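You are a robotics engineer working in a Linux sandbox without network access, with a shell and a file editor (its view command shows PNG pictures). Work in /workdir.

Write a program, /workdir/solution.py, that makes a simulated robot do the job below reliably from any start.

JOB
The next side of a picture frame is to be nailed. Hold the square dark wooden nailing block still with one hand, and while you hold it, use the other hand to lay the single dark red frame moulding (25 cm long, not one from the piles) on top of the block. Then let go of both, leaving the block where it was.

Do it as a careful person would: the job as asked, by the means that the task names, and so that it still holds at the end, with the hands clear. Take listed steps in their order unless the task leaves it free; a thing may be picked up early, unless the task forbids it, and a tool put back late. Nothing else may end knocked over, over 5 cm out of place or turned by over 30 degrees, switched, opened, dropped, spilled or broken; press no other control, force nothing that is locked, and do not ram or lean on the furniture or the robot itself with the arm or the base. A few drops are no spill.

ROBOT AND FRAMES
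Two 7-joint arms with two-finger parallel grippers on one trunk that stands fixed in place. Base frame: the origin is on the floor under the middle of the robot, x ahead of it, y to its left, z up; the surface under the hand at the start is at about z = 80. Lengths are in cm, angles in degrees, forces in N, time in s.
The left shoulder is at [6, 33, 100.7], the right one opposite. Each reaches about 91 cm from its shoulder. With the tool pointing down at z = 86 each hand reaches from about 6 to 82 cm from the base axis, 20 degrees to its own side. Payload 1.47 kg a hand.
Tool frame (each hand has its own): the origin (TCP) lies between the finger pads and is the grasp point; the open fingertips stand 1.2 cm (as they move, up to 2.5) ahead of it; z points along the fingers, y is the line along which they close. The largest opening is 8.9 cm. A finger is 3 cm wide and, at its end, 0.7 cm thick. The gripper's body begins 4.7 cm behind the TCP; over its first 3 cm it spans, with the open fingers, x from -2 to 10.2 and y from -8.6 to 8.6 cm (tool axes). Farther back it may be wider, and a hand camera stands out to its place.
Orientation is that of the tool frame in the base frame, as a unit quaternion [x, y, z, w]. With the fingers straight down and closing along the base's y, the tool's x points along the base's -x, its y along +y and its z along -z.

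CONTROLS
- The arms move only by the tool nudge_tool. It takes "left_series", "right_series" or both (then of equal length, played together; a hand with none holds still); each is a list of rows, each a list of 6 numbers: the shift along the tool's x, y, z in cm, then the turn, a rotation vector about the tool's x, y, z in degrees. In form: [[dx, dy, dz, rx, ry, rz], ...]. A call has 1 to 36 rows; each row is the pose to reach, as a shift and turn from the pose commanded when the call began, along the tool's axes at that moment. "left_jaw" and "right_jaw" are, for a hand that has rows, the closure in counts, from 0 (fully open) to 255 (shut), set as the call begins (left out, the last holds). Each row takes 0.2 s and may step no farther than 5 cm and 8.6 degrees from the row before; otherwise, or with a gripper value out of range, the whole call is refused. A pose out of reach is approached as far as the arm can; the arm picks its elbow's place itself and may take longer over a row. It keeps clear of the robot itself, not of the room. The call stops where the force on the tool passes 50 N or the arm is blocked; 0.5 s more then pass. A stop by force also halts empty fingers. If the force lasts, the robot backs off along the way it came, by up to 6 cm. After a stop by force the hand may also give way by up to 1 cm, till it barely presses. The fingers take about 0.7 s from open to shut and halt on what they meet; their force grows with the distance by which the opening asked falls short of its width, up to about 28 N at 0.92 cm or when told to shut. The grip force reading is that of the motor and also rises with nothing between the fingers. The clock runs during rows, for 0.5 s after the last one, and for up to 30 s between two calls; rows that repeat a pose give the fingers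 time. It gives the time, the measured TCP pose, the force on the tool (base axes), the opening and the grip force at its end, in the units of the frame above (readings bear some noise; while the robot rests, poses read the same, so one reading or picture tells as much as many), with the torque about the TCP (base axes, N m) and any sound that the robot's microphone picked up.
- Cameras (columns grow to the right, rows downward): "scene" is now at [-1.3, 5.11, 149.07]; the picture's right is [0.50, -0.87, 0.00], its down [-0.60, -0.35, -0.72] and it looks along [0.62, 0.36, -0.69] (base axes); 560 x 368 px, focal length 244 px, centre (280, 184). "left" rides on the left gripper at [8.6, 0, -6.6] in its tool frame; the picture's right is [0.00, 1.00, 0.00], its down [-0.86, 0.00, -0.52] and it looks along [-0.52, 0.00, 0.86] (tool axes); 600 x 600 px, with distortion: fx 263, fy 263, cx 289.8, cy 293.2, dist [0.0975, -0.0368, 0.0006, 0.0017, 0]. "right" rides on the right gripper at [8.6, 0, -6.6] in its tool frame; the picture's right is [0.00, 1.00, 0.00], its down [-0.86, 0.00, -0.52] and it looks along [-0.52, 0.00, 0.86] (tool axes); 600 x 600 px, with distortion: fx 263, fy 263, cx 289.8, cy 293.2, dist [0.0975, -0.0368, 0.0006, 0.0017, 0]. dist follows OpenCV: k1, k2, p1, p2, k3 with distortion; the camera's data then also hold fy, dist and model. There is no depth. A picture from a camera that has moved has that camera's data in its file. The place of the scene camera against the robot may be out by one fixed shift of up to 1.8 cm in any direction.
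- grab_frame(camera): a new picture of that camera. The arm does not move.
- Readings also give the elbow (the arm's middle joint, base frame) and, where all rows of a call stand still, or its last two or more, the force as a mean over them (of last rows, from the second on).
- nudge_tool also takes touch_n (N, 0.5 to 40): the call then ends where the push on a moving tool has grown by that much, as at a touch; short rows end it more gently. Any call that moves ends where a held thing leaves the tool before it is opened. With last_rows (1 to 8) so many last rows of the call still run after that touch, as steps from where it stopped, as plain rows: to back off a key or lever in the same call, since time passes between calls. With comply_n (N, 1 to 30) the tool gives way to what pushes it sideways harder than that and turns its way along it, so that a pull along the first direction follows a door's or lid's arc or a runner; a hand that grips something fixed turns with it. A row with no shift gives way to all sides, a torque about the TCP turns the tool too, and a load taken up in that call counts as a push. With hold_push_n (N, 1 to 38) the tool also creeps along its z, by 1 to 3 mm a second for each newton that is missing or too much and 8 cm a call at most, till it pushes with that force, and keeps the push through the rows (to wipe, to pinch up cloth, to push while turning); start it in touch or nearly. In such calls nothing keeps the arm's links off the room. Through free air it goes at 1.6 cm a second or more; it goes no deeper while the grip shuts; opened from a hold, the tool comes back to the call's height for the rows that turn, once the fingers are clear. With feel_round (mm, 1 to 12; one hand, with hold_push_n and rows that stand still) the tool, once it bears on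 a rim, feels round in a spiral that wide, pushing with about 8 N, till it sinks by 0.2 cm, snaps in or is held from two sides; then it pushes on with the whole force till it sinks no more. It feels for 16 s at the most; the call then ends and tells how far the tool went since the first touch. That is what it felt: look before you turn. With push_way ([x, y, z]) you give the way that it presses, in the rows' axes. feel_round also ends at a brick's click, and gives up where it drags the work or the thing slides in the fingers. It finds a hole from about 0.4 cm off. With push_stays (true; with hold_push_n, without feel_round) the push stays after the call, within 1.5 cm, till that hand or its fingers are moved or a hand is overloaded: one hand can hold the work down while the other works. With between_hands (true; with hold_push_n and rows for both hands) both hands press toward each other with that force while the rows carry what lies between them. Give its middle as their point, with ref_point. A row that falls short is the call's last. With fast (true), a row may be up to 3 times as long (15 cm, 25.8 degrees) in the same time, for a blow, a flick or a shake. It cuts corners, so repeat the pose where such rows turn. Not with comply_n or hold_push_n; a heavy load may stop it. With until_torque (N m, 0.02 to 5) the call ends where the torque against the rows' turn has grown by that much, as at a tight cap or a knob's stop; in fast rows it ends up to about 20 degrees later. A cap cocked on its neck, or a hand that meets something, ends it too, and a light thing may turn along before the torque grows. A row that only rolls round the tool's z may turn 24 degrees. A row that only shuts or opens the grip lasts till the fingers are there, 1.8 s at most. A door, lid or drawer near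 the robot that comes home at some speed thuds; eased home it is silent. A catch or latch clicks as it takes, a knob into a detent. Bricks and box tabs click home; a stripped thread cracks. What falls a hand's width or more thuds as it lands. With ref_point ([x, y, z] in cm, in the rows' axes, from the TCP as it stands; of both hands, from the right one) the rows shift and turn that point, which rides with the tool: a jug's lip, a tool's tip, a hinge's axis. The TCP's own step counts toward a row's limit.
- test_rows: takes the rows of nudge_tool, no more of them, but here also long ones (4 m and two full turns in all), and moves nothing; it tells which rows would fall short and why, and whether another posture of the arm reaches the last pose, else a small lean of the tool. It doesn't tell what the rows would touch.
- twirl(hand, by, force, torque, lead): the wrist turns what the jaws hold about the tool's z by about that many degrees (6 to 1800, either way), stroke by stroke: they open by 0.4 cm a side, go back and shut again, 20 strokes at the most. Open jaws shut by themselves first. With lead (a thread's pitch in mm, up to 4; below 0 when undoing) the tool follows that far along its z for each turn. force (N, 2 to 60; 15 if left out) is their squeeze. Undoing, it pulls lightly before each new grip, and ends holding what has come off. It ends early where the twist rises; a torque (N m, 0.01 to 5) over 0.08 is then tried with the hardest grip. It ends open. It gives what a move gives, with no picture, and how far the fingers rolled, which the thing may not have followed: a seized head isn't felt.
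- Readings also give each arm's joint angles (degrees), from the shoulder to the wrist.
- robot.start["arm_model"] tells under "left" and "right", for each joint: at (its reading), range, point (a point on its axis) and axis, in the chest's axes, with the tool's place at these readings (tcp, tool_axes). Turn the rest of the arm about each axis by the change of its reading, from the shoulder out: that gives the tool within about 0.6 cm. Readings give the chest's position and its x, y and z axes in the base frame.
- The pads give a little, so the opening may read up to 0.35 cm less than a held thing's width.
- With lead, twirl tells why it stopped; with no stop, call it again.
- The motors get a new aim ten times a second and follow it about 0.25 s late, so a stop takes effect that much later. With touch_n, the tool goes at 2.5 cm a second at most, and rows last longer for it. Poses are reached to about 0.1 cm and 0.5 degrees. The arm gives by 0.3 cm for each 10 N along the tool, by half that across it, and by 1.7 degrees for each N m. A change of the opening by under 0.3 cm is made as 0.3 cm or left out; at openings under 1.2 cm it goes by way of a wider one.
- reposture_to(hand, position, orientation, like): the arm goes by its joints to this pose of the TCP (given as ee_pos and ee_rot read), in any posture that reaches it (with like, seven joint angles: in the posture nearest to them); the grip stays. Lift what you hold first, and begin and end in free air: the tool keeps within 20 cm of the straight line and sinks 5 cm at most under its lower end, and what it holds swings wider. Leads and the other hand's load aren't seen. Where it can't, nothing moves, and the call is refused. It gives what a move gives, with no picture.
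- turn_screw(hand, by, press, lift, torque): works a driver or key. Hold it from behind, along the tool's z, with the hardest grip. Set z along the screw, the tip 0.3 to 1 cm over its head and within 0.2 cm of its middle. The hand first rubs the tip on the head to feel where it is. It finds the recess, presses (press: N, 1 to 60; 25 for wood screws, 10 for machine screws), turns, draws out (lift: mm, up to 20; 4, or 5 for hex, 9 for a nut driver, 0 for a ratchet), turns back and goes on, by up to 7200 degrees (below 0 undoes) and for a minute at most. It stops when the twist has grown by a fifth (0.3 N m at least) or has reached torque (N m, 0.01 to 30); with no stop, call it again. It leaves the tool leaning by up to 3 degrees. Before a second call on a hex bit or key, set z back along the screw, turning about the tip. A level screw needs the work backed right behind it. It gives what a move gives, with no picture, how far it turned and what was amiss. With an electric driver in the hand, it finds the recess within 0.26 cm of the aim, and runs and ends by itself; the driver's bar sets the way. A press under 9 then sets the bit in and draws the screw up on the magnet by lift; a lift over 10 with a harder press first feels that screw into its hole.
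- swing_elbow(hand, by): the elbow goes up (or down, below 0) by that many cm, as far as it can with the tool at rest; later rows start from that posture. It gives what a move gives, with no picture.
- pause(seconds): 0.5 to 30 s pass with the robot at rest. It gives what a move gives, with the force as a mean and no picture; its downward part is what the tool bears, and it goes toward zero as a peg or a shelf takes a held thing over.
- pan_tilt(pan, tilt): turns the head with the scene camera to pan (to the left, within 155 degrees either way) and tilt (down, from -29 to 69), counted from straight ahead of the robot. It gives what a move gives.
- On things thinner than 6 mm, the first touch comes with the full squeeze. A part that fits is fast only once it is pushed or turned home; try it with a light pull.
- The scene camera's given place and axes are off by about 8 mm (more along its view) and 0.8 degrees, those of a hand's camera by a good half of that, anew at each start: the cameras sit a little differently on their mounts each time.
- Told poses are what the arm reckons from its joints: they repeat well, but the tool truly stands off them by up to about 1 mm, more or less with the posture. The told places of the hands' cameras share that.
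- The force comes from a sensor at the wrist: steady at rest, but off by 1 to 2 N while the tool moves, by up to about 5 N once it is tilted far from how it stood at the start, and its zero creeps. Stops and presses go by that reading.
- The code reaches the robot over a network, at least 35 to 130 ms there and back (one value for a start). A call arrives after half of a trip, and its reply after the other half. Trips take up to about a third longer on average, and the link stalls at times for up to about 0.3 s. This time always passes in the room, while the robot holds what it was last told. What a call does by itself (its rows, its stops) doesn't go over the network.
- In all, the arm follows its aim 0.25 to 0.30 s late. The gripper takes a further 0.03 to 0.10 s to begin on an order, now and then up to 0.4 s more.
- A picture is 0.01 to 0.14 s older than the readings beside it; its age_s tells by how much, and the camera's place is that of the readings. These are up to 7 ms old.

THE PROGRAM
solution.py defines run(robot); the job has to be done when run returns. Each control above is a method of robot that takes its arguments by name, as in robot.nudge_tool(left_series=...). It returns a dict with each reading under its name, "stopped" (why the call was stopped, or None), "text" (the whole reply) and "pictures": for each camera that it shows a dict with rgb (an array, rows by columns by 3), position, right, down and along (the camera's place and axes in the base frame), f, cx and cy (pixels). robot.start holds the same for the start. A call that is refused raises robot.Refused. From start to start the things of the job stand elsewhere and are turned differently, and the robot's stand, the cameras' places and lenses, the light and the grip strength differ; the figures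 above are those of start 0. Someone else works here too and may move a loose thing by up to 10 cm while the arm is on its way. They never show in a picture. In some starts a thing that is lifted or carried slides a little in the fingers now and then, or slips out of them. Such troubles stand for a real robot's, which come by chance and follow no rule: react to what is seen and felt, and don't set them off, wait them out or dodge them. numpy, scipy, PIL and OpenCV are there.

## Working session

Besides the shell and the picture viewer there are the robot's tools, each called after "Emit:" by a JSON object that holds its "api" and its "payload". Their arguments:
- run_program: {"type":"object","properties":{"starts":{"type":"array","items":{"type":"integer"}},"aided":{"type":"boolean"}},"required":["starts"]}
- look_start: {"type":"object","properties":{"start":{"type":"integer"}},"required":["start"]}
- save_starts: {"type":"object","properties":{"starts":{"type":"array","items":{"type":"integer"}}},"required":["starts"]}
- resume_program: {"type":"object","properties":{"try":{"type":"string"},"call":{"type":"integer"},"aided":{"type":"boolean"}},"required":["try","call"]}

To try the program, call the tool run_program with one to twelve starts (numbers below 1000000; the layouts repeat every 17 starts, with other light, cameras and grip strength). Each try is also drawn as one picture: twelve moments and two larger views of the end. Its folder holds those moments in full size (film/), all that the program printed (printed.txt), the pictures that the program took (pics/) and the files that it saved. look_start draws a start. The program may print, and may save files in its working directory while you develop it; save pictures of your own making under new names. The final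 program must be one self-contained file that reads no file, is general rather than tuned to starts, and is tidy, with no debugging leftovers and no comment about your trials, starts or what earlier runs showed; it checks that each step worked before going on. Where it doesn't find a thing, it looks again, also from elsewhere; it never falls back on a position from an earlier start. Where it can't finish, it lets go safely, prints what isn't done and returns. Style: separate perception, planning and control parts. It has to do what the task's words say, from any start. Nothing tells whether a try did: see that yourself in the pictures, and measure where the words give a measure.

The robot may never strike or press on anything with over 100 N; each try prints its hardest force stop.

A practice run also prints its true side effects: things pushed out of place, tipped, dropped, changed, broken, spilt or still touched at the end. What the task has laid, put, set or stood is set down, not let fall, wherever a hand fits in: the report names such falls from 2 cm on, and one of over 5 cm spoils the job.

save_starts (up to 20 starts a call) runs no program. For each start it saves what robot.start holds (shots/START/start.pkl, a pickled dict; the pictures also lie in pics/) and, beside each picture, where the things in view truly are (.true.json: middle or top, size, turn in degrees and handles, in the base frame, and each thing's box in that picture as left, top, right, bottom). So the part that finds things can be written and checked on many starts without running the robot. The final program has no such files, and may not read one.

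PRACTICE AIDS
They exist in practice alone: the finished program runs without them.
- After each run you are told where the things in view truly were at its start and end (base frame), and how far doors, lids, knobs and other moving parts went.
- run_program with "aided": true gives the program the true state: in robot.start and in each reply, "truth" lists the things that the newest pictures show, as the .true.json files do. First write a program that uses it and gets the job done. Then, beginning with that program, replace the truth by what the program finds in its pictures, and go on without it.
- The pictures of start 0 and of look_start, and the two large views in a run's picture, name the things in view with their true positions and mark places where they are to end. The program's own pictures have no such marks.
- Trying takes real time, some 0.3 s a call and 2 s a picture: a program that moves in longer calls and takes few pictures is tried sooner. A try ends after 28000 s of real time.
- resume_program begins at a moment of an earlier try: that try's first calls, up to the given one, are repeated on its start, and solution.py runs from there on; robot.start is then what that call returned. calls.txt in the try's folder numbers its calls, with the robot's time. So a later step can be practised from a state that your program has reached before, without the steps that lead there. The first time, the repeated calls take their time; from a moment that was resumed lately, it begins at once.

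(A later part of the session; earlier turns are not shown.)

View /workdir/dev/left_all.png

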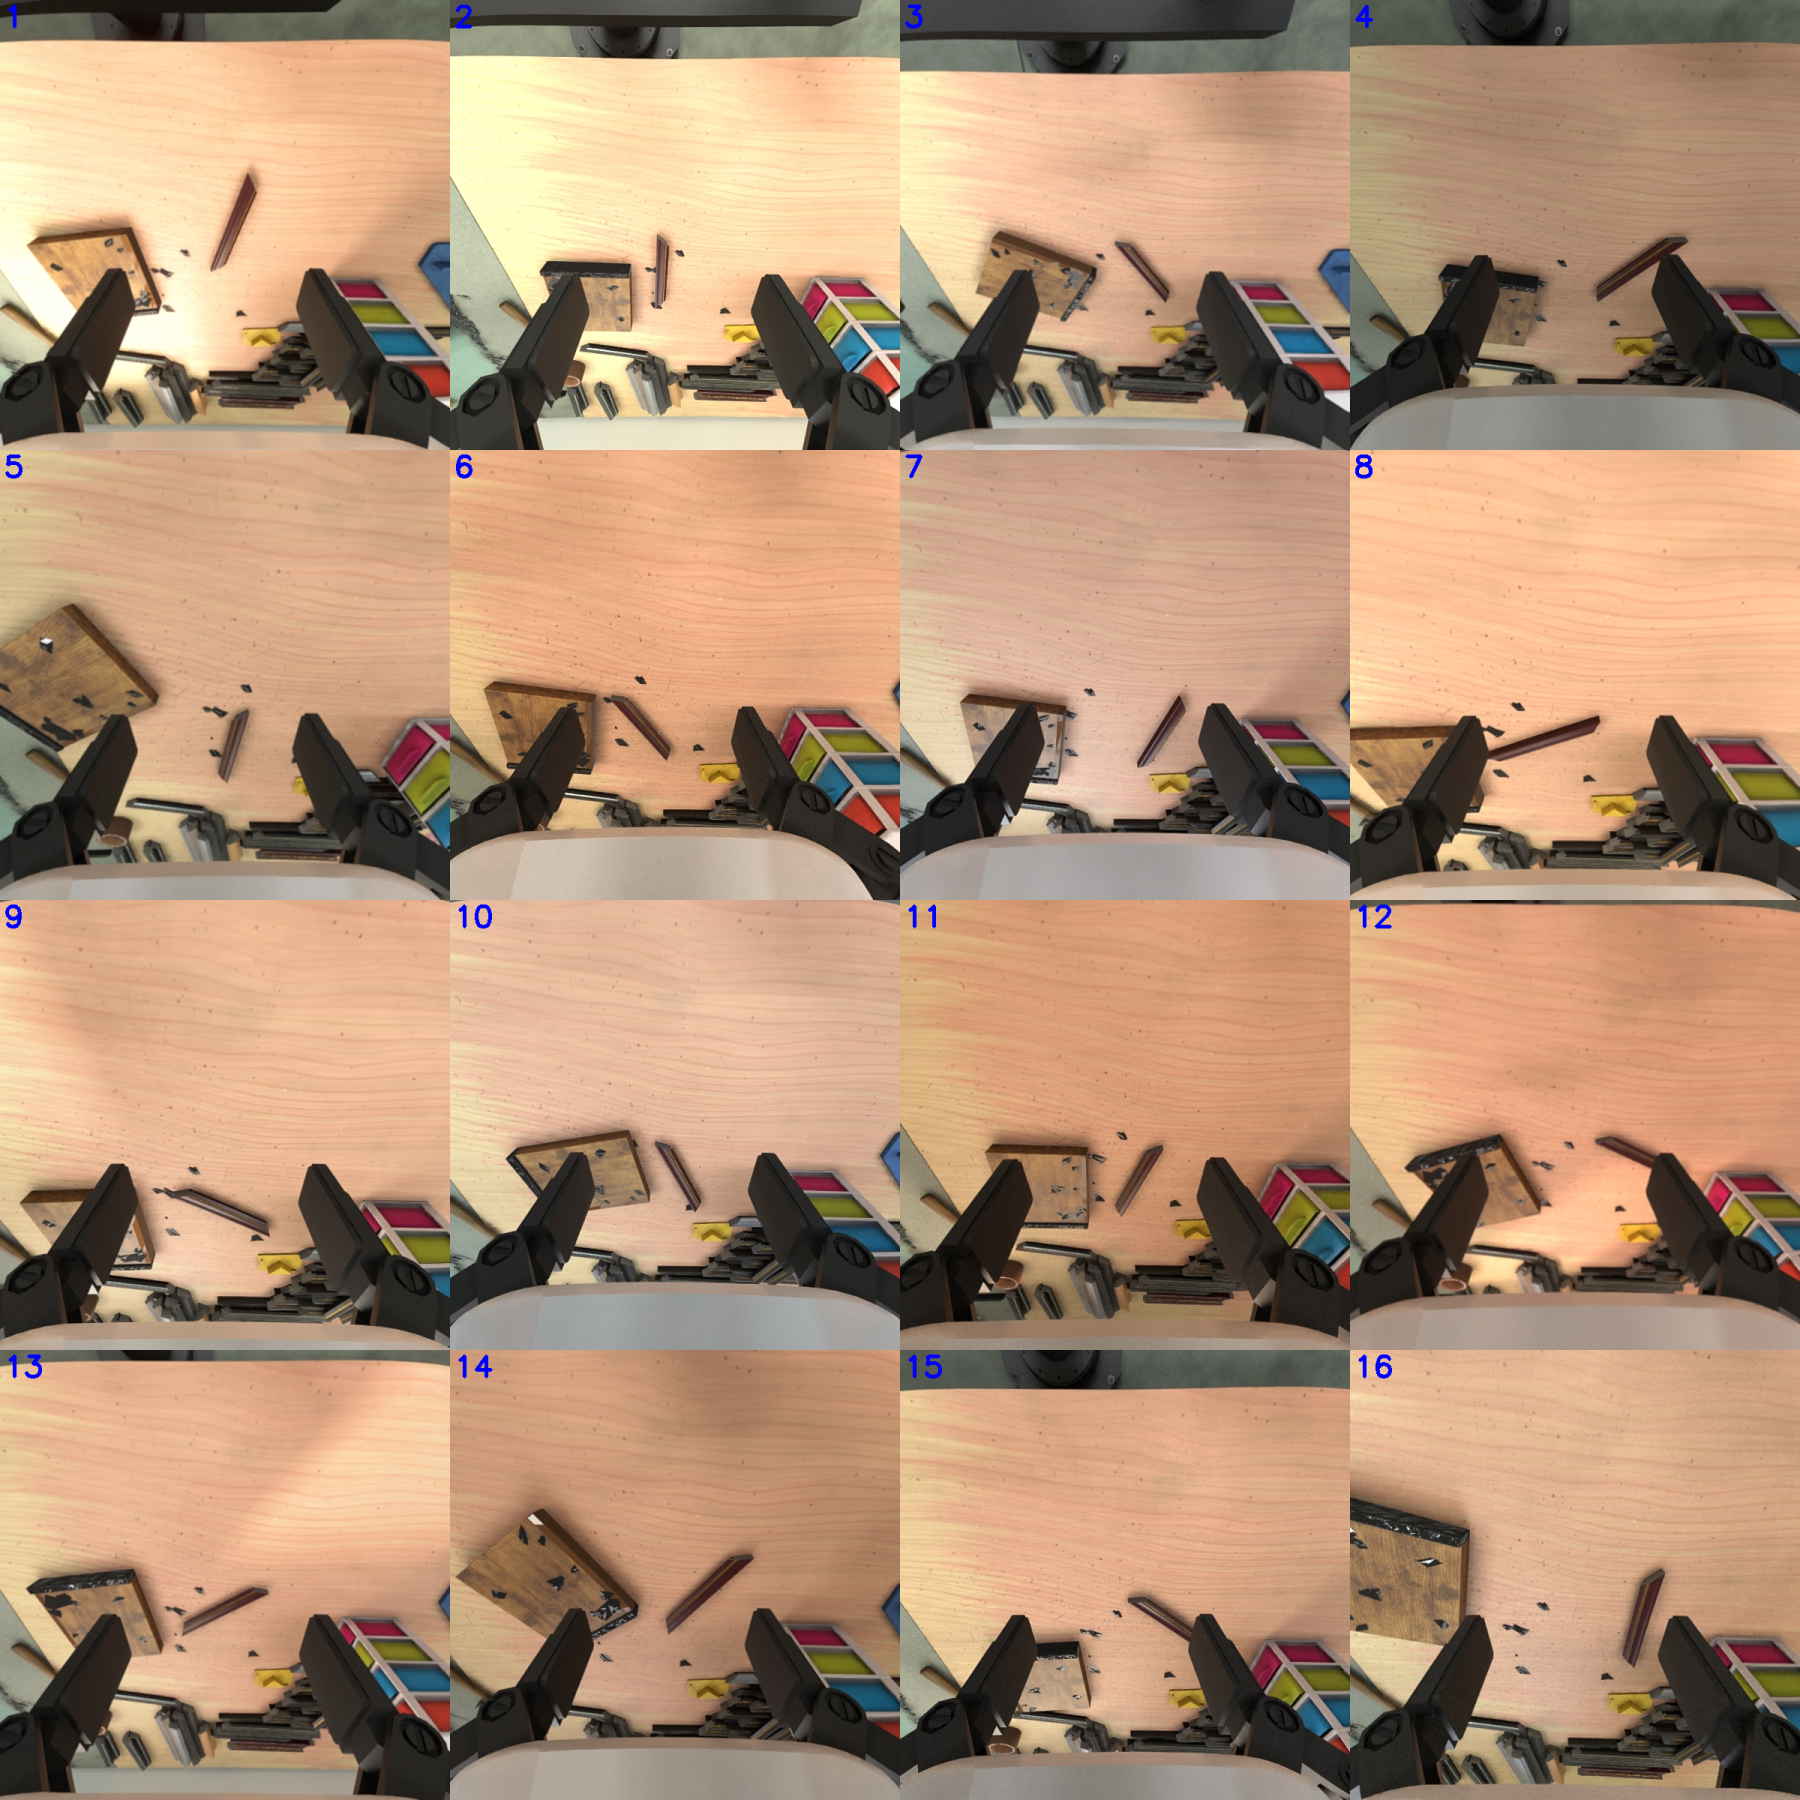

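View /workdir/dev/right_all.png

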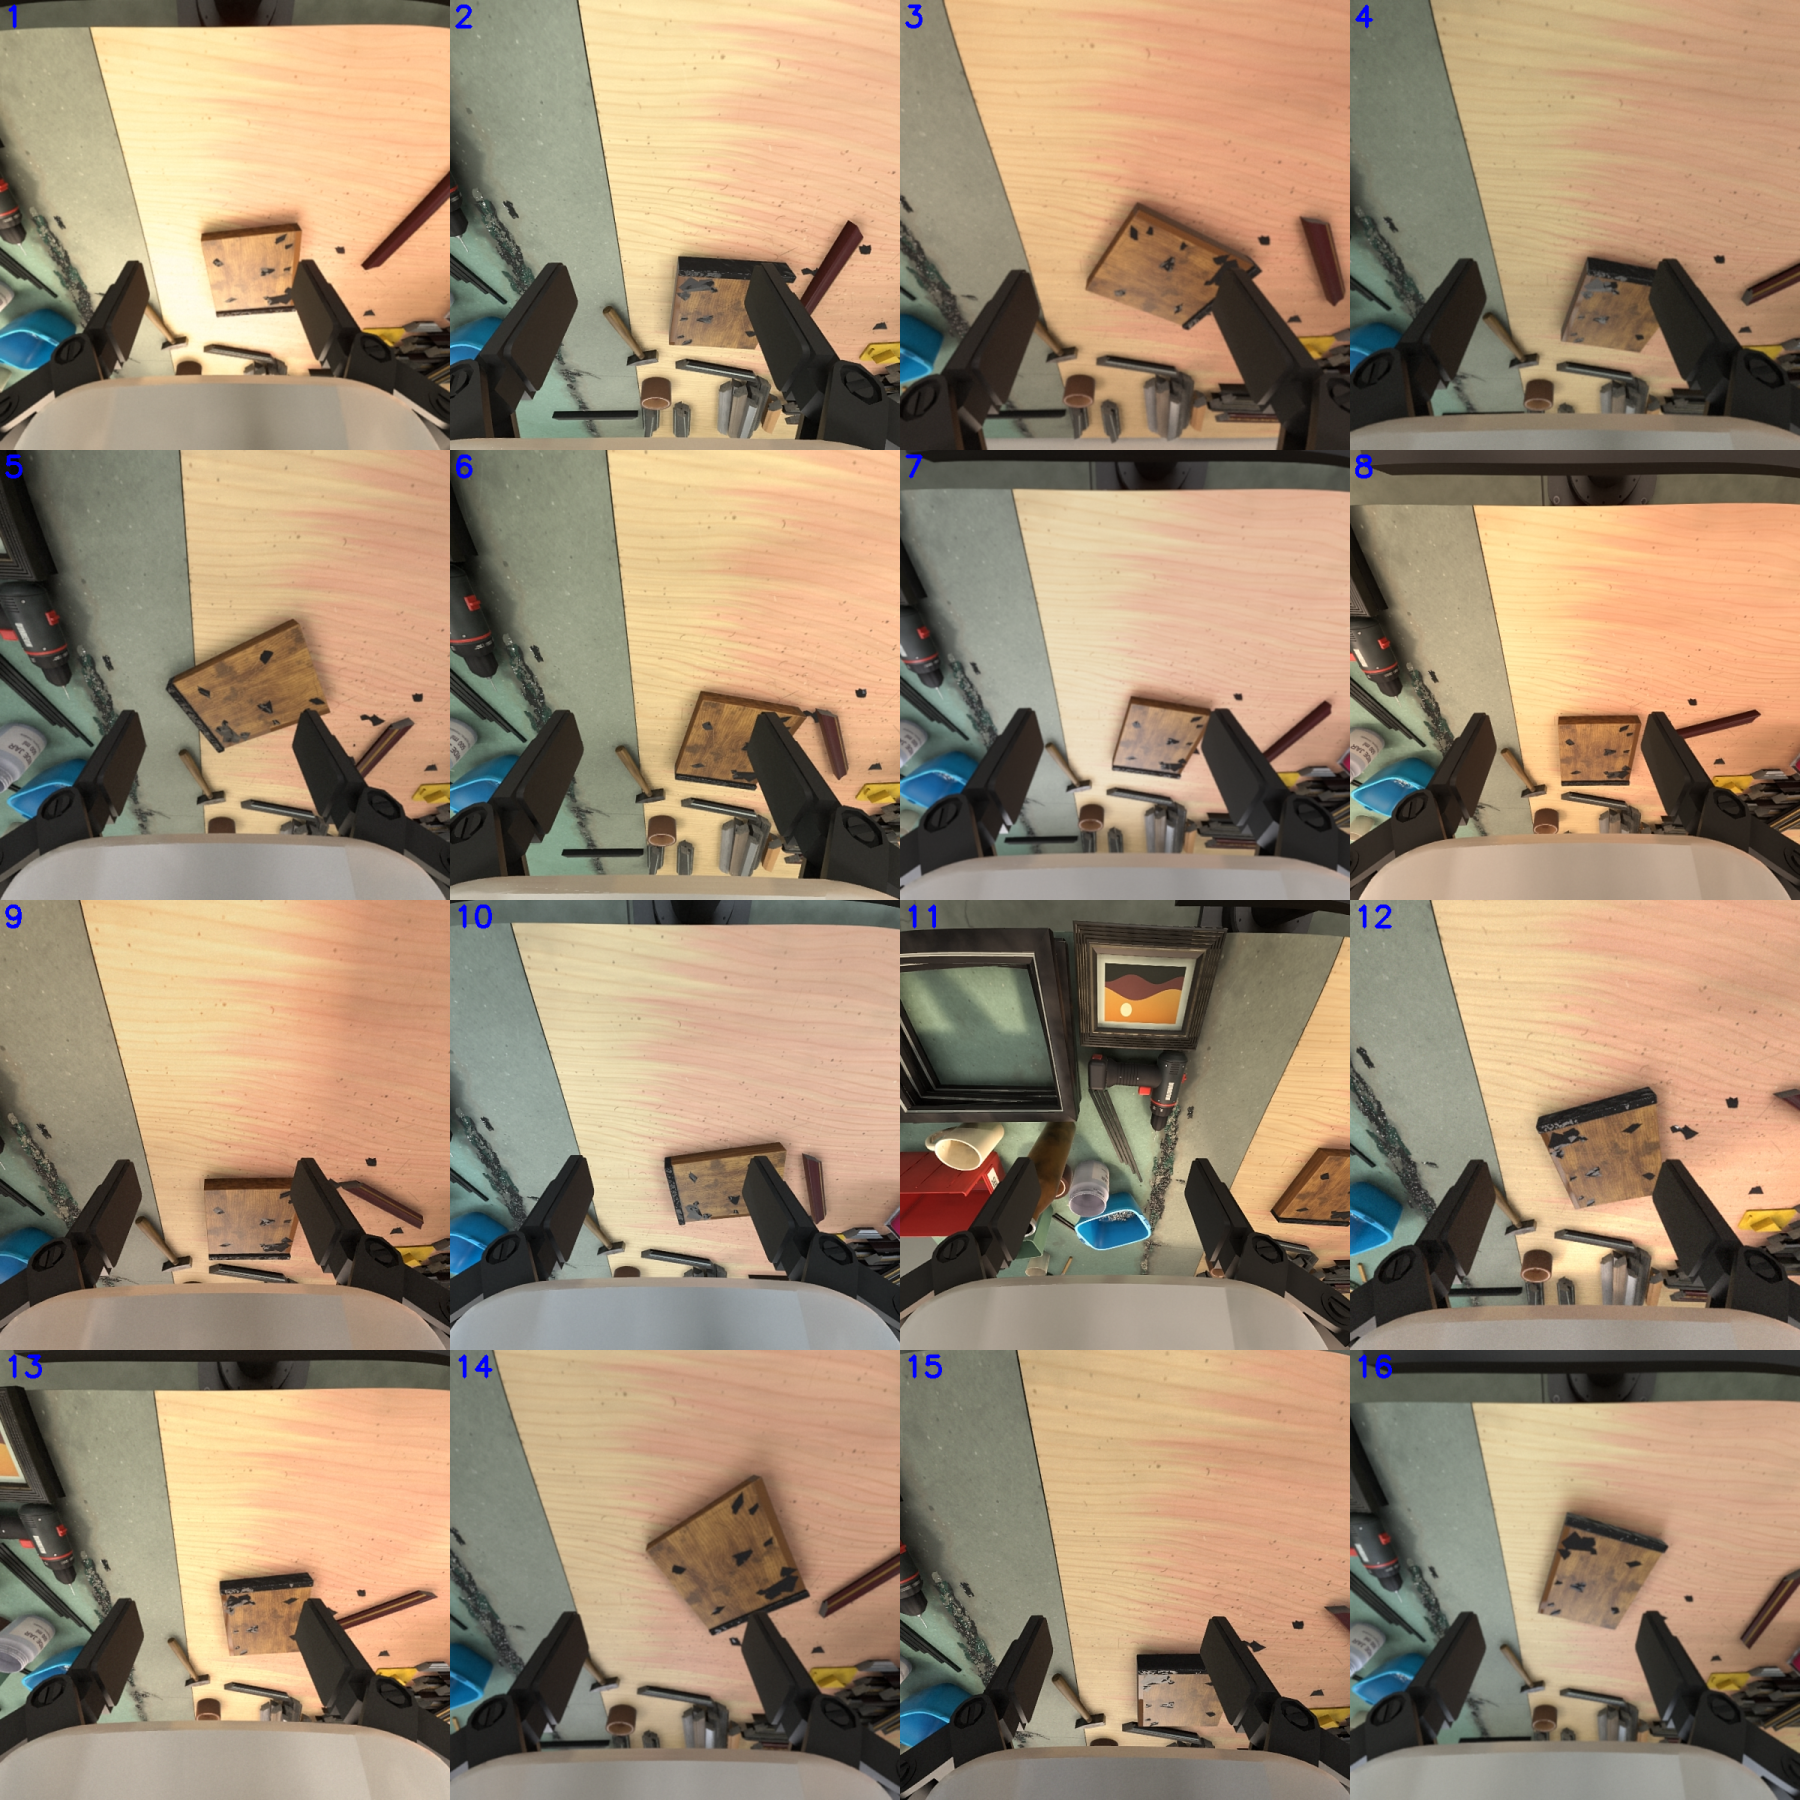

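```bash
cd /workdir; cat > dev/lib.py <<'E'
import numpy as np, pickle, time
from scipy.spatial.transform import Rotation as Rot
def ori(yaw, pitch):
    """tool x (camera side) heads to yaw; fingers lean that way by pitch"""
    c,s=np.cos(np.radians(yaw)),np.sin(np.radians(yaw)); p=np.radians(pitch)
    h=np.array([c,s,0.]); u=np.array([0,0,1.])
    x=h*np.cos(p)+u*np.sin(p); z=h*np.sin(p)-u*np.cos(p)
    return np.column_stack([x,np.cross(z,x),z])
def pose(r,h): return np.array(r[h+'_ee_pos'],float), Rot.from_quat(r[h+'_ee_rot']).as_matrix()
def rows_to(p0,R0,way,step=4.,turn=8.):
    rows=[];p,R=p0,R0
    for p1,R1 in way:
        p1=np.array(p1,float)
        rv=Rot.from_matrix(R.T@R1).as_rotvec()
        n=max(1,int(np.ceil(max(np.linalg.norm(p1-p)/step,np.degrees(np.linalg.norm(rv))/turn))))
        for k in range(1,n+1):
            pk=p+(p1-p)*k/n; Rk=R@Rot.from_rotvec(rv*k/n).as_matrix()
            rows.append([*map(float,R0.T@(pk-p0)),*map(float,np.degrees(Rot.from_matrix(R0.T@Rk).as_rotvec()))])
        p,R=p1,R1
    return rows
class B:
    def __init__(s,robot): s.robot=robot; s.r=robot.start; s.n=0
    def go(s,h,way,step=4.,turn=8.,show=True,**k):
        rows=rows_to(*pose(s.r,h),way,step,turn)
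        t=time.time()
        s.r=s.robot.nudge_tool(**{h+'_series':rows},**k)
        if show: print('GO',h,len(rows),'stopped',s.r['stopped'],'t',s.r['time'],s.r[h+'_ee_pos'],s.r[h+'_wrist_force'],s.r[h+'_gripper_width'],s.r[h+'_joint angles'],s.r[h+'_elbow'],list(s.r['pictures']))
        return s.r
    def pic(s,cam,tag):
        r=s.robot.grab_frame(camera=cam)
        pickle.dump({'pic':r['pictures'][cam],'truth':r.get('truth')},open(f'{tag}.pkl','wb'))
        return r
def truth(r):
    out={}
    for t in r['truth']:
        if 'mould' in t['name'] and 'centre' in t: out['m']=t
        if 'nailing' in t['name'] and 'centre' in t: out['b']=t
    return out
E
cat dev/lib.py > solution.py; cat >> solution.py <<'E'
def run(robot):
    b=B(robot); T=truth(robot.start); print(T)
    m=np.array(T['m']['centre']); bl=np.array(T['b']['centre'])
    p,R=pose(b.r,'left')
    r=robot.test_rows(left_series=rows_to(p,R,[(p,ori(90,0)),(p,ori(0,0)),([86,1,84],ori(-20,30))]));print(r)
    r=robot.test_rows(left_series=rows_to(p,R,[(p,ori(-90,0)),(p,ori(0,0)),([80,1,84],ori(-20,30))]));print(r)
    r=b.go('left',[(p,ori(90,0)),(p,ori(0,0))]); print(r['text'])
    p,R=pose(b.r,'right')
    r=b.go('right',[(p,ori(90,0)),(p,ori(0,0))]); print(r['text'])
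    b.go('right',[(bl+[-14,-3,26],ori(0,30))]); r=b.pic('right','a'); print(r['text'], r.keys())
    b.go('right',[(bl+[-20,-25,26],ori(0,30))])
    b.go('left',[(m+[-14,0,26],ori(0,30))]); b.pic('left','b')
    b.go('left',[(m+[-6,0,6],ori(0,30))]); b.pic('left','c')
    b.go('left',[(m+[0,0,8],ori(0,0))]); b.pic('left','d')
    b.go('left',[(m+[0,10,8],ori(90,0))]);
    b.go('left',[(m+[0,15,2.5],ori(90,0))]); b.pic('left','e')
    b.go('left',[(m+[0,0,10],ori(90,0))]); b.pic('left','f')
    r=robot.pause(seconds=0.5); print(r['text'])
E
```

```text
(no output)
```

Emit:
{"api": "run_program", "payload": {"starts": [0], "aided": true}}

```text
start 0: the program crashed; ended at 0 s after 1 calls; force stops 0; side effects: none; picture: runs/002_start0/film.png
truly, at the start (base frame, cm): nailing block middle [55.5, 0.4, 81.8], turned 89.0 degrees; twenty-five centimetre red frame moulding middle [54.0, 37.9, 80.9], turned -87.0 degrees; nailing block top [56.3, 0.4, 83.0], turned 88.0 degrees; drill speed switch middle [42.3, -43.7, 82.6], slid to 0.0 (shut 0.0, open 1.0); drill clutch ring middle [48.7, -46.8, 82.5], turned to -0.0 degrees (shut 0.0, open 288.0); drill chuck middle [52.0, -47.0, 82.4], turned to -0.0 degrees (shut 0.0, open 360.0); cordless drill middle [42.3, -51.0, 82.5], turned -3.0 degrees; red mini drawer middle [74.8, 60.6, 99.6], slid to 0.0 (shut 0.0, open 8.8)
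truly, at the end (base frame, cm): nailing block middle [55.5, 0.4, 81.8], turned 89.0 degrees; twenty-five centimetre red frame moulding middle [54.0, 37.9, 80.9], turned -87.0 degrees; nailing block top [56.3, 0.4, 83.0], turned 88.0 degrees; drill speed switch middle [42.3, -43.7, 82.6], slid to 0.0 (shut 0.0, open 1.0); drill clutch ring middle [48.7, -46.8, 82.5], turned to -0.0 degrees (shut 0.0, open 288.0); drill chuck middle [52.0, -47.0, 82.4], turned to -0.0 degrees (shut 0.0, open 360.0); cordless drill middle [42.3, -51.0, 82.5], turned -3.0 degrees; red mini drawer middle [74.8, 60.6, 99.6], slid to 0.0 (shut 0.0, open 8.8)
truly, parts that move: drill speed switch slides from 0 (shut) to 10 (open) mm: 0 at the start, 0 to 0 on the way, 0 at the end; drill clutch ring turns from 0 (shut) to 288 (open) degrees: -0 at the start, -0 to -0 on the way, -0 at the end; drill chuck turns from 0 (shut) to 360 (open) degrees: -0 at the start, -0 to -0 on the way, -0 at the end; red mini drawer slides from 0 (shut) to 88 (open) mm: 0 at the start, 0 to 0 on the way, 0 at the end
{'b': {'name': 'nailing block', 'centre': [55.5, 0.4, 81.8], 'size': [20.6, 25.0, 3.7], 'yaw': 89.0, 'tilt': 0, 'foot_top_z': [80.0, 83.7]}, 'm': {'name': 'twenty-five centimetre red frame moulding', 'centre': [54.0, 37.9, 80.9], 'size': [25.1, 3.0, 1.8], 'yaw': -87.0, 'tilt': 0, 'foot_top_z': [80.0, 81.8]}}
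Traceback (most recent call last):
  File "solution.py", line 43, in run
    r=robot.test_rows(left_series=rows_to(p,R,[(p,ori(90,0)),(p,ori(0,0)),([86,1,84],ori(-20,30))]));print(r)
Refused: the rows must be a list of 1 to 36 entries
```

```bash
cd /workdir; sed -i 's/ori(-20,30))\]));print/ori(-20,30))],100,100));print/' solution.py; grep -n test_rows solution.py
```

```text
43:    r=robot.test_rows(left_series=rows_to(p,R,[(p,ori(90,0)),(p,ori(0,0)),([86,1,84],ori(-20,30))],100,100));print(r)
44:    r=robot.test_rows(left_series=rows_to(p,R,[(p,ori(-90,0)),(p,ori(0,0)),([80,1,84],ori(-20,30))],100,100));print(r)
```

Emit:
{"api": "run_program", "payload": {"starts": [0], "aided": true}}

```text
start 0: the program ran to its end; ended at 19 s after 19 calls; force stops 0; side effects: none; picture: runs/003_start0/film.png
truly, at the start (base frame, cm): nailing block middle [55.5, 0.4, 81.8], turned 89.0 degrees; twenty-five centimetre red frame moulding middle [54.0, 37.9, 80.9], turned -87.0 degrees; nailing block top [56.3, 0.4, 83.0], turned 88.0 degrees; drill speed switch middle [42.3, -43.7, 82.6], slid to 0.0 (shut 0.0, open 1.0); drill clutch ring middle [48.7, -46.8, 82.5], turned to -0.0 degrees (shut 0.0, open 288.0); drill chuck middle [52.0, -47.0, 82.4], turned to -0.0 degrees (shut 0.0, open 360.0); cordless drill middle [42.3, -51.0, 82.5], turned -3.0 degrees; red mini drawer middle [74.8, 60.6, 99.6], slid to 0.0 (shut 0.0, open 8.8)
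truly, at the end (base frame, cm): nailing block middle [55.5, 0.4, 81.8], turned 89.0 degrees; twenty-five centimetre red frame moulding middle [54.0, 37.9, 80.9], turned -87.0 degrees; nailing block top [56.3, 0.4, 83.0], turned 88.0 degrees; drill speed switch middle [42.3, -43.7, 82.6], slid to 0.0 (shut 0.0, open 1.0); cordless drill middle [42.3, -51.0, 82.5], turned -3.0 degrees; drill clutch ring middle [48.7, -46.8, 82.5], turned to -0.0 degrees (shut 0.0, open 288.0); drill trigger middle [44.8, -50.8, 82.5], slid to -0.0 (shut 0.0, open 0.8); drill chuck middle [52.0, -47.0, 82.4], turned to -0.0 degrees (shut 0.0, open 360.0); charcoal picture frame middle [29.4, -52.4, 82.7], turned -92.0 degrees; black picture frame middle [29.2, -52.2, 80.9], turned -90.0 degrees; rear battery catch middle [38.5, -59.9, 82.6], turned to -0.0 degrees (shut 0.0, open 10.0); red mini drawer middle [74.8, 60.6, 99.6], slid to 0.0 (shut 0.0, open 8.8); drill battery middle [41.4, -59.9, 82.5], turned -3.0 degrees; front battery catch middle [44.2, -60.2, 82.5], turned to -0.0 degrees (shut 0.0, open 10.0)
truly, parts that move: drill speed switch slides from 0 (shut) to 10 (open) mm: 0 at the start, 0 to 0 on the way, 0 at the end; drill clutch ring turns from 0 (shut) to 288 (open) degrees: -0 at the start, -0 to -0 on the way, -0 at the end; drill chuck turns from 0 (shut) to 360 (open) degrees: -0 at the start, -0 to -0 on the way, -0 at the end; red mini drawer slides from 0 (shut) to 88 (open) mm: 0 at the start, 0 to 0 on the way, 0 at the end; drill trigger slides from 0 (shut) to 8 (open) mm: -0 at the start, -0 to -0 on the way, -0 at the end; rear battery catch turns from 0 (shut) to 10 (open) degrees: -0 at the start, -0 to -0 on the way, -0 at the end; front battery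 catch turns from 0 (shut) to 10 (open) degrees: -0 at the start, -0 to -0 on the way, -0 at the end
ight_wrist_force: [0.0, 0.1, -0.2]
right_moment: [-0.02, 0.01, 0.01]
right_gripper_width: 8.88
right_grasp_force: 0.1
right_joint angles: [29.2, -7.1, -0.4, 111.6, 0.0, 75.6, 28.9]
right_elbow: [7.4, -32.29, 130.4]
right joints allow a turn about the tool's z of: [140.0, -200.0]
chest position: [-0.0, -0.0, 100.69]
chest axes: [[1.0, 0.0, 0.0], [0.0, 1.0, 0.0], [0.0, 0.0, 1.0]]
head pan, tilt: [29.9, 44.0]
GO right 4 stopped None t 9.9 [41.44, -2.69, 107.84] [-0.1, -0.1, -0.1] 8.88 [34.5, -18.7, 13.2, 125.8, -22.0, 53.5, 58.2] [1.59, -34.6, 130.11] []
taken dict_keys(['stopped', 'text', 'taken', 'truth', 'pictures'])
GO right 6 stopped None t 12.1 [35.6, -24.65, 107.83] [0.0, 0.1, -0.4] 8.88 [32.4, -59.0, -5.9, 152.1, -21.6, 61.0, 34.0] [-12.59, -45.51, 120.3] []
GO left 14 stopped None t 12.9 [40.72, 34.56, 108.17] [0.1, 0.1, -0.1] 8.88 [138.1, -99.9, -22.7, 110.5, -67.2, 155.8, -175.2] [29.4, 51.29, 100.39] []
GO left 14 stopped None t 13.9 [40.72, 34.56, 108.17] [0.2, 0.1, 0.0] 8.88 [138.1, -99.9, -22.7, 110.5, -67.2, 155.8, -175.2] [29.4, 51.29, 100.39] []
GO left 14 stopped None t 14.8 [40.72, 34.57, 108.17] [0.1, 0.1, 0.0] 8.88 [138.1, -99.9, -22.7, 110.5, -67.2, 155.8, -175.2] [29.4, 51.29, 100.39] []
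GO left 7 stopped None t 15.8 [40.85, 34.61, 108.08] [0.1, 0.0, -0.3] 8.88 [138.0, -100.1, -22.7, 110.5, -67.5, 155.9, -175.4] [29.4, 51.29, 100.31] []
GO left 9 stopped None t 16.7 [40.85, 34.61, 108.08] [0.1, -0.1, -0.3] 8.88 [138.1, -100.1, -22.7, 110.5, -67.5, 155.9, -175.5] [29.4, 51.29, 100.31] []
GO left 6 stopped None t 17.6 [40.85, 34.61, 108.08] [0.1, 0.0, -0.2] 8.88 [138.1, -100.1, -22.7, 110.5, -67.5, 155.9, -175.5] [29.4, 51.29, 100.31] []
time: 18.9
left_ee_pos: [40.84, 34.61, 108.08]
left_ee_rot: [0.588, 0.809, 0.0, -0.001]
left_wrist_force: [0.2, 0.0, -0.2]
left_mean force: [0.14, 0.0, -0.19]
left_moment: [0.01, 0.03, 0.01]
left_gripper_width: 8.88
left_grasp_force: 0.0
left_joint angles: [138.1, -100.1, -22.7, 110.5, -67.5, 155.9, -175.5]
left_elbow: [29.4, 51.29, 100.31]
right_ee_pos: [35.63, -24.58, 107.82]
right_ee_rot: [0.966, 0.003, 0.26, 0.002]
right_wrist_force: [-0.2, 0.0, -0.3]
right_mean force: [-0.27, 0.08, -0.34]
right_moment: [0.02, -0.05, 0.01]
right_gripper_width: 8.88
right_grasp_force: 0.1
right_joint angles: [32.5, -58.8, -5.8, 152.0, -21.6, 61.0, 34.1]
right_elbow: [-12.61, -45.39, 120.3]
chest position: [-0.0, -0.0, 100.69]
chest axes: [[1.0, 0.0, 0.0], [0.0, 1.0, 0.0], [0.0, 0.0, 1.0]]
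head pan, tilt: [29.9, 44.0]
```

```bash
cd /workdir; ls -R runs/003_start0; head -c 4500 runs/003_start0/printed.txt; cut -c1-200 runs/003_start0/calls.txt
```

```text
runs/003_start0:
a.pkl
b.pkl
c.pkl
calls.txt
d.pkl
e.pkl
f.pkl
film
film.png
pics
printed.txt
solution.py

runs/003_start0/film:
00_0s.png
01_0s.png
02_8s.png
03_8s.png
04_8s.png
05_14s.png
06_14s.png
07_19s.png
08_19s.png
09_19s.png
10_19s.png
11_19s.png

runs/003_start0/pics:
000_left.json
000_left.png
000_right.json
000_right.png
000_scene.json
000_scene.png
007_right.json
007_right.png
010_left.json
010_left.png
013_left.json
013_left.png
015_left.json
015_left.png
018_left.json
018_left.png
020_left.json
020_left.png
{'b': {'name': 'nailing block', 'centre': [55.5, 0.4, 81.8], 'size': [20.6, 25.0, 3.7], 'yaw': 89.0, 'tilt': 0, 'foot_top_z': [80.0, 83.7]}, 'm': {'name': 'twenty-five centimetre red frame moulding', 'centre': [54.0, 37.9, 80.9], 'size': [25.1, 3.0, 1.8], 'yaw': -87.0, 'tilt': 0, 'foot_top_z': [80.0, 81.8]}}
{'stopped': None, 'text': "left hand would fall short: row 1, 2, 3 (row 1: the arm would meet the robot's body; short by 0.0 cm and 18.0 degrees; no clear posture reaches the last pose from here)", 'left hand would fall short': "row 1, 2, 3 (row 1: the arm would meet the robot's body; short by 0.0 cm and 18.0 degrees; no clear posture reaches the last pose from here)", 'truth': [{'name': 'nailing block', 'centre': [55.5, 0.4, 81.8], 'size': [20.6, 25.0, 3.7], 'yaw': 89.0, 'tilt': 0, 'foot_top_z': [80.0, 83.7]}, {'name': 'twenty-five centimetre red frame moulding', 'centre': [54.0, 37.9, 80.9], 'size': [25.1, 3.0, 1.8], 'yaw': -87.0, 'tilt': 0, 'foot_top_z': [80.0, 81.8]}, {'name': 'nailing block', 'top': [56.3, 0.4, 83.0], 'size': [19.0, 22.0], 'yaw': 88.0}, {'name': 'drill speed switch',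 'centre': [42.3, -43.7, 82.6], 'handles': [[42.3, -43.3, 82.6]], 'moves': 'slides', 'axis': [1.0, -0.06, -0.01], 'now': 0.0, 'shut_open': [0.0, 1.0]}, {'name': 'drill clutch ring', 'centre': [48.7, -46.8, 82.5], 'handles': [[48.4, -46.8, 82.5]], 'moves': 'turns', 'axis': [1.0, -0.06, -0.01], 'pivot': [48.4, -46.8, 82.5], 'now': -0.0, 'shut_open': [0.0, 288.0]}, {'name': 'drill chuck', 'centre': [52.0, -47.0, 82.4], 'moves': 'turns', 'axis': [1.0, -0.06, -0.01], 'pivot': [52.4, -47.0, 82.4], 'now': -0.0, 'shut_open': [0.0, 360.0]}, {'name': 'cordless drill', 'centre': [42.3, -51.0, 82.5], 'size': [10.0, 5.2, 14.4], 'yaw': -3.0, 'tilt': 90, 'foot_top_z': [79.9, 85.2]}, {'name': 'red mini drawer', 'centre': [74.8, 60.6, 99.6], 'handles': [[74.8, 53.8, 102.2]], 'moves': 'slides', 'axis': [0.0, -1.0, 0.0], 'now': 0.0, 'shut_open': [0.0, 8.8]}], 'pictures': {}}
{'stopped': None, 'text': 'every row is in reach', 'every row is in reach': '', 'truth': [{'name': 'nailing block', 'centre': [55.5, 0.4, 81.8], 'size': [20.6, 25.0, 3.7], 'yaw': 89.0, 'tilt': 0, 'foot_top_z': [80.0, 83.7]}, {'name': 'twenty-five centimetre red frame moulding', 'centre': [54.0, 37.9, 80.9], 'size': [25.1, 3.0, 1.8], 'yaw': -87.0, 'tilt': 0, 'foot_top_z': [80.0, 81.8]}, {'name': 'nailing block', 'top': [56.3, 0.4, 83.0], 'size': [19.0, 22.0], 'yaw': 88.0}, {'name': 'drill speed switch', 'centre': [42.3, -43.7, 82.6], 'handles': [[42.3, -43.3, 82.6]], 'moves': 'slides', 'axis': [1.0, -0.06, -0.01], 'now': 0.0, 'shut_open': [0.0, 1.0]}, {'name': 'drill clutch ring', 'centre': [48.7, -46.8, 82.5], 'handles': [[48.4, -46.8, 82.5]], 'moves': 'turns', 'axis': [1.0, -0.06, -0.01], 'pivot': [48.4, -46.8, 82.5], 'now': -0.0, 'shut_open': [0.0, 288.0]}, {'name': 'drill chuck', 'centre': [52.0, -47.0, 82.4], 'moves':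 'turns', 'axis': [1.0, -0.06, -0.01], 'pivot': [52.4, -47.0, 82.4], 'now': -0.0, 'shut_open': [0.0, 360.0]}, {'name': 'cordless drill', 'centre': [42.3, -51.0, 82.5], 'size': [10.0, 5.2, 14.4], 'yaw': -3.0, 'tilt': 90, 'foot_top_z': [79.9, 85.2]}, {'name': 'red mini drawer', 'centre': [74.8, 60.6, 99.6], 'handles': [[74.8, 53.8, 102.2]], 'moves': 'slides', 'axis': [0.0, -1.0, 0.0], 'now': 0.0, 'shut_open': [0.0, 8.8]}], 'pictures': {}}
GO left 24 stopped None t 3.0 [40.71, 34.58, 108.17] [-0.3, 0.1, -0.2] 8.88 [138.1, -100.0, -22.6, 110.4, -67.2, 155.9, -175.2] [29.52, 51.29, 100.39] []
time: 3.0
left_ee_pos: [40.71, 34.58, 108.17]
left_ee_rot: [0.589, 0.808, -0.001, -0.001]
left_wrist_force: [-0.3, 0.1, -0.2]
left_moment: [-0.01, -0.04, 0.0]
left_gripper_width: 8.88
left_grasp_force: 0.1
left_joint angles: [138.1, -100.0, -22.6, 110.4, -67.2, 155.9, -175.2]
left_elbow: [29.52, 51.29, 100.39]
left hand out of reach, approached as far as the arm can: row 11 (row 11: the arm would meet the robot's body; short by 0.0 cm and 10.0 degrees)
right_ee_pos: [44.79, -11.71, 104.67]
right_ee_rot: [0.001, 1.0, 0.0, 0.0]
right_wrist_force: [0.1, 0.0, -0.2]
right_moment: [0.0, 0.02, -0.01]
right_gripper_width: 8.88
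right_grasp_force: 0.0
right_joint angles: [41.4, -7.4, -11.8, 111.7, -1.6, 75.5, -149.9]
right_elbow: [7.71, -32.9, 130.4]
left joints allow a turn about the tool's z of: [0.0, -360.0]
chest position: [-0.0, -0.0, 100.69]
chest axes: [[1.0, -0.0001, 0.0], [0.0001, 1.0, 0.0], [0.0, 0.0, 1.0]]
head pan, tilt: [29.9, 44.0]
GO right 24 stopped None t 8.5 [44.79, -111 0.1 s test_rows
2 0.2 s test_rows
3 3.0 s nudge_tool
4 8.5 s nudge_tool
5 9.9 s nudge_tool
6 10.0 s grab_frame
7 12.1 s nudge_tool
8 12.9 s nudge_tool
9 13.0 s grab_frame
10 13.9 s nudge_tool
11 14.0 s grab_frame
12 14.8 s nudge_tool
13 15.0 s grab_frame
14 15.8 s nudge_tool
15 16.7 s nudge_tool
16 16.8 s grab_frame
17 17.6 s nudge_tool
18 17.8 s grab_frame
19 18.9 s pause
```

```bash
cd /workdir; python3 -c "
import pickle,json
for i in range(17):
    s=pickle.load(open(f'shots/{i}/start.pkl','rb'))
    print(i,s['left_joint angles'],s['left_elbow'],s['right_joint angles'],s['right_elbow'],s['left_ee_rot'])
    for h in ('left','right'):
        import numpy as np
        from scipy.spatial.transform import Rotation as Rot
        p=s['pictures'][h];R=Rot.from_quat(s[h+'_ee_rot']).as_matrix()
        print('      ',h,np.round(R.T@(p['position']-s[h+'_ee_pos']),1),np.round(R.T@p['along'],2),p['f'],p['cx'],p['cy'],p.get('dist'),p.get('model'),p['rgb'].shape)
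"; tail -n +30 runs/003_start0/printed.txt | head -20 | cut -c1-250
```

```text
0 [83.4, -58.0, -49.0, 118.6, -41.2, 103.5, -139.6] [7.3, 56.3, 119.21] [41.4, -7.4, -11.8, 111.7, -1.6, 75.5, -149.9] [7.71, -32.9, 130.4] [0.0, 1.0, 0.0, 0.0]
       left [ 8.7 -0.  -6.7] [-0.52  0.    0.86] 263.0 289.8 293.2 [ 0.0975 -0.0368  0.0006  0.0017  0.    ] radial (600, 600, 3)
       right [ 8.7 -0.  -6.7] [-0.52  0.    0.86] 263.0 289.8 293.2 [ 0.0975 -0.0368  0.0006  0.0017  0.    ] radial (600, 600, 3)
1 [67.0, -43.3, -36.2, 121.8, -23.9, 95.0, -143.3] [2.19, 49.91, 124.9] [38.0, -12.4, 0.4, 111.2, 0.0, 81.3, -141.8] [5.01, -33.71, 130.4] [0.0, 1.0, 0.0, -0.002]
       left [ 8.7  0.1 -6.7] [-0.52  0.    0.85] 263.0 289.8 293.2 [ 0.0975 -0.0368  0.0006  0.0017  0.    ] radial (600, 600, 3)
       right [ 8.7  0.  -6.8] [-0.52  0.    0.86] 263.0 289.8 293.2 [ 0.0975 -0.0368  0.0006  0.0017  0.    ] radial (600, 600, 3)
2 [52.4, -28.7, -17.0, 117.5, -8.0, 90.2, -142.7] [1.29, 41.61, 128.78] [83.3, -19.4, -50.4, 118.4, -15.4, 74.8, -141.3] [9.19, -40.02, 129.37] [0.001, 1.0, 0.0, 0.0]
       left [ 8.6 -0.  -6.7] [-0.52 -0.    0.86] 263.0 289.8 293.2 [ 0.0975 -0.0368  0.0006  0.0017  0.    ] radial (600, 600, 3)
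       right [ 8.6 -0.  -6.7] [-0.52 -0.    0.86] 263.0 289.8 293.2 [ 0.0975 -0.0368  0.0006  0.0017  0.    ] radial (600, 600, 3)
3 [62.6, -35.8, -24.1, 119.6, -14.0, 93.9, -138.1] [1.81, 45.81, 127.31] [30.9, -5.5, -0.9, 110.8, -0.1, 74.7, -149.9] [8.12, -31.8, 130.41] [-0.002, 1.0, 0.003, -0.001]
       left [ 8.6  0.1 -6.8] [-0.52 -0.    0.86] 263.0 289.8 293.2 [ 0.0975 -0.0368  0.0006  0.0017  0.    ] radial (600, 600, 3)
       right [ 8.6  0.  -6.7] [-0.52 -0.    0.86] 263.0 289.8 293.2 [ 0.0975 -0.0368  0.0006  0.0017  0.    ] radial (600, 600, 3)
4 [77.8, -35.4, -44.4, 121.3, -24.0, 86.0, -139.1] [6.71, 47.4, 126.79] [26.8, -3.7, 4.2, 109.2, 0.3, 74.6, -149.0] [8.81, -31.2, 130.28] [0.001, 1.0, 0.001, 0.0]
       left [ 8.7 -0.  -6.7] [-0.52 -0.    0.86] 263.0 289.8 293.2 [ 0.0975 -0.0368  0.0006  0.0017  0.    ] radial (600, 600, 3)
       right [ 8.7 -0.  -6.7] [-0.52 -0.    0.86] 263.0 289.8 293.2 [ 0.0975 -0.0368  0.0006  0.0017  0.    ] radial (600, 600, 3)
5 [42.4, -11.1, -14.6, 114.5, -2.9, 76.3, -151.3] [6.4, 34.43, 130.4] [81.6, -30.1, -47.7, 119.8, -22.2, 82.2, -138.7] [8.1, -45.12, 127.8] [0.0, 1.0, 0.0, 0.0]
       left [ 8.6  0.  -6.7] [-0.52  0.    0.86] 263.0 289.8 293.2 [ 0.0975 -0.0368  0.0006  0.0017  0.    ] radial (600, 600, 3)
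       right [ 8.7  0.  -6.7] [-0.52  0.    0.86] 263.0 289.8 293.2 [ 0.0975 -0.0368  0.0006  0.0017  0.    ] radial (600, 600, 3)
6 [63.5, -26.0, -40.8, 115.4, -16.7, 85.1, -152.8] [4.88, 42.81, 128.79] [84.5, -24.9, -50.0, 116.5, -19.2, 80.7, -139.3] [9.1, -42.6, 128.69] [0.0, 1.0, -0.001, 0.0]
       left [ 8.7 -0.  -6.7] [-0.52  0.    0.86] 263.0 289.8 293.2 [ 0.0975 -0.0368  0.0006  0.0017  0.    ] radial (600, 600, 3)
       right [ 8.7  0.  -6.7] [-0.52 -0.    0.86] 263.0 289.8 293.2 [ 0.0975 -0.0368  0.0006  0.0017  0.    ] radial (600, 600, 3)
7 [37.0, -22.5, -15.1, 119.2, -5.7, 82.6, -156.4] [1.6, 38.0, 129.69] [58.7, -22.9, -20.2, 113.1, -7.8, 88.6, -139.8] [4.0, -39.79, 129.61] [0.001, 1.0, 0.0, -0.001]
       left [ 8.6  0.  -6.7] [-0.52 -0.    0.86] 263.0 289.8 293.2 [ 0.0975 -0.0368  0.0006  0.0017  0.    ] radial (600, 600, 3)
       right [ 8.6  0.  -6.7] [-0.52 -0.    0.86] 263.0 289.8 293.2 [ 0.0975 -0.0368  0.0006  0.0017  0.    ] radial (600, 600, 3)
8 [33.3, -20.3, -17.5, 127.6, -6.3, 71.9, -161.2] [2.31, 37.28, 129.9] [57.9, -26.2, -20.3, 117.0, -8.9, 87.8, -140.1] [2.99, -41.2, 129.2] [0.0, 1.0, 0.0, 0.0]
       left [ 8.7 -0.  -6.7] [-0.52  0.    0.86] 263.0 289.8 293.2 [ 0.0975 -0.0368  0.0006  0.0017  0.    ] radial (600, 600, 3)
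       right [ 8.7  0.  -6.7] [-0.52 -0.    0.86] 263.0 289.8 293.2 [ 0.0975 -0.0368  0.0006  0.0017  0.    ] radial (600, 600, 3)
9 [57.0, -23.2, -38.5, 125.2, -14.7, 73.9, -155.0] [4.5, 41.3, 129.31] [30.5, -4.4, 0.2, 111.7, -0.1, 72.8, -149.4] [8.49, -31.51, 130.31] [0.0, 1.0, 0.0, -0.001]
       left [ 8.7  0.  -6.7] [-0.52  0.    0.86] 263.0 289.8 293.2 [ 0.0975 -0.0368  0.0006  0.0017  0.    ] radial (600, 600, 3)
       right [ 8.7  0.  -6.7] [-0.52  0.    0.86] 263.0 289.8 293.2 [ 0.0975 -0.0368  0.0006  0.0017  0.    ] radial (600, 600, 3)
10 [83.4, -41.6, -46.0, 120.0, -28.6, 91.4, -135.1] [7.81, 50.09, 124.99] [45.5, -15.6, -7.6, 115.2, -2.1, 80.2, -141.5] [4.49, -35.5, 130.29] [-0.001, 1.0, 0.0, 0.001]
       left [ 8.6  0.  -6.7] [-0.52 -0.    0.86] 263.0 289.8 293.2 [ 0.0975 -0.0368  0.0006  0.0017  0.    ] radial (600, 600, 3)
       right [ 8.6  0.  -6.7] [-0.52 -0.    0.86] 263.0 289.8 293.2 [ 0.0975 -0.0368  0.0006  0.0017  0.    ] radial (600, 600, 3)
11 [79.9, -28.2, -45.3, 114.3, -19.7, 86.7, -140.5] [7.8, 44.1, 128.29] [-46.4, -14.4, 8.9, 106.4, 2.2, 87.8, 142.0] [5.0, -30.78, 130.4] [-0.001, 1.0, 0.001, -0.002]
       left [ 8.7  0.  -6.7] [-0.52  0.    0.86] 263.0 289.8 293.2 [ 0.0975 -0.0368  0.0006  0.0017  0.    ] radial (600, 600, 3)
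       right [ 8.7 -0.  -6.7] [-0.52  0.    0.86] 263.0 289.8 293.2 [ 0.0975 -0.0368  0.0006  0.0017  0.    ] radial (600, 600, 3)
12 [52.3, -31.0, -28.2, 122.2, -14.1, 85.9, -151.3] [1.18, 43.32, 128.19] [7.7, 14.5, 30.5, 85.9, -7.3, 81.7, -141.6] [17.21, -28.79, 127.89] [0.0, 1.0, 0.0, 0.0]
       left [ 8.7  0.1 -6.7] [-0.52 -0.    0.86] 263.0 289.8 293.2 [ 0.0975 -0.0368  0.0006  0.0017  0.    ] radial (600, 600, 3)
       right [ 8.7  0.  -6.7] [-0.52 -0.    0.86] 263.0 289.8 293.2 [ 0.0975 -0.0368  0.0006  0.0017  0.    ] radial (600, 600, 3)
13 [34.9, -26.3, -15.0, 117.1, -6.6, 88.2, -158.4] [-0.12, 38.9, 129.2] [62.6, -24.8, -23.2, 113.0, -9.5, 89.9, -138.6] [4.21, -40.99, 129.28] [0.0, 1.0, 0.0, 0.002]
       left [ 8.6 -0.1 -6.7] [-0.52  0.    0.86] 263.0 289.8 293.2 [ 0.0975 -0.0368  0.0006  0.0017  0.    ] radial (600, 600, 3)
       right [ 8.6 -0.1 -6.7] [-0.52 -0.    0.86] 263.0 289.8 293.2 [ 0.0975 -0.0368  0.0006  0.0017  0.    ] radial (600, 600, 3)
14 [60.1, -39.0, -45.6, 122.3, -26.7, 87.6, -157.1] [1.5, 48.39, 125.79] [35.8, 10.6, 5.7, 86.6, -1.2, 82.8, -138.4] [14.19, -26.41, 128.49] [0.001, 1.0, 0.0, 0.0]
       left [ 8.7 -0.  -6.7] [-0.52 -0.    0.86] 263.0 289.8 293.2 [ 0.0975 -0.0368  0.0006  0.0017  0.    ] radial (600, 600, 3)
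       right [ 8.7 -0.  -6.7] [-0.52  0.    0.86] 263.0 289.8 293.2 [ 0.0975 -0.0368  0.0006  0.0017  0.    ] radial (600, 600, 3)
15 [84.8, -34.2, -49.0, 119.4, -25.3, 85.0, -136.3] [8.71, 46.89, 126.89] [52.7, -9.5, -23.4, 118.3, -4.0, 70.4, -149.2] [7.59, -34.31, 130.39] [-0.001, 1.0, -0.001, 0.002]
       left [ 8.6  0.  -6.7] [-0.52 -0.    0.86] 263.0 289.8 293.2 [ 0.0975 -0.0368  0.0006  0.0017  0.    ] radial (600, 600, 3)
       right [ 8.7  0.  -6.7] [-0.52 -0.    0.86] 263.0 289.8 293.2 [ 0.0975 -0.0368  0.0006  0.0017  0.    ] radial (600, 600, 3)
16 [38.1, -21.3, -16.0, 125.5, -5.9, 75.3, -155.3] [2.23, 37.79, 129.8] [63.6, -26.3, -24.1, 114.1, -10.4, 90.1, -138.3] [4.09, -41.72, 129.1] [0.0, 1.0, 0.001, -0.001]
       left [ 8.6  0.  -6.7] [-0.52 -0.    0.86] 263.0 289.8 293.2 [ 0.0975 -0.0368  0.0006  0.0017  0.    ] radial (600, 600, 3)
       right [ 8.6  0.  -6.7] [-0.52  0.    0.86] 263.0 289.8 293.2 [ 0.0975 -0.0368  0.0006  0.0017  0.    ] radial (600, 600, 3)
left_ee_rot: [0.588, 0.809, 0.0, -0.001]
left_wrist_force: [-0.1, 0.1, -0.1]
left_moment: [-0.01, -0.02, 0.0]
left_gripper_width: 8.88
left_grasp_force: 0.1
left_joint angles: [138.1, -99.9, -22.6, 110.5, -67.3, 155.8, -175.2]
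left_elbow: [29.42, 51.3, 100.38]
right_ee_pos: [44.79, -11.66, 104.66]
right_ee_rot: [1.0, 0.0, -0.001, 0.0]
right_wrist_force: [0.0, 0.1, -0.2]
right_moment: [-0.02, 0.01, 0.01]
right_gripper_width: 8.88
right_grasp_force: 0.1
right_joint angles: [29.2, -7.1, -0.4, 111.6, 0.0, 75.6, 28.9]
right_elbow: [7.4, -32.29, 130.4]
right joints allow a turn about the tool's z of: [140.0, -200.0]
chest position: [-0.0, -0.0, 100.69]
chest axes: [[1.0, 0.0, 0.0], [0.0, 1.0, 0.0], [0.0, 0.0, 1.0]]
head pan, tilt: [29.9, 44.0]
GO right 4 stopped None t 9.9 [41.44, -2.69, 107.84] [-0.1, -0.1, -0.1] 8.88 [34.5, -18.7, 13.2, 125.8, -22.0, 53.5, 58.2] [1.59, -34.6, 130.11] []
```

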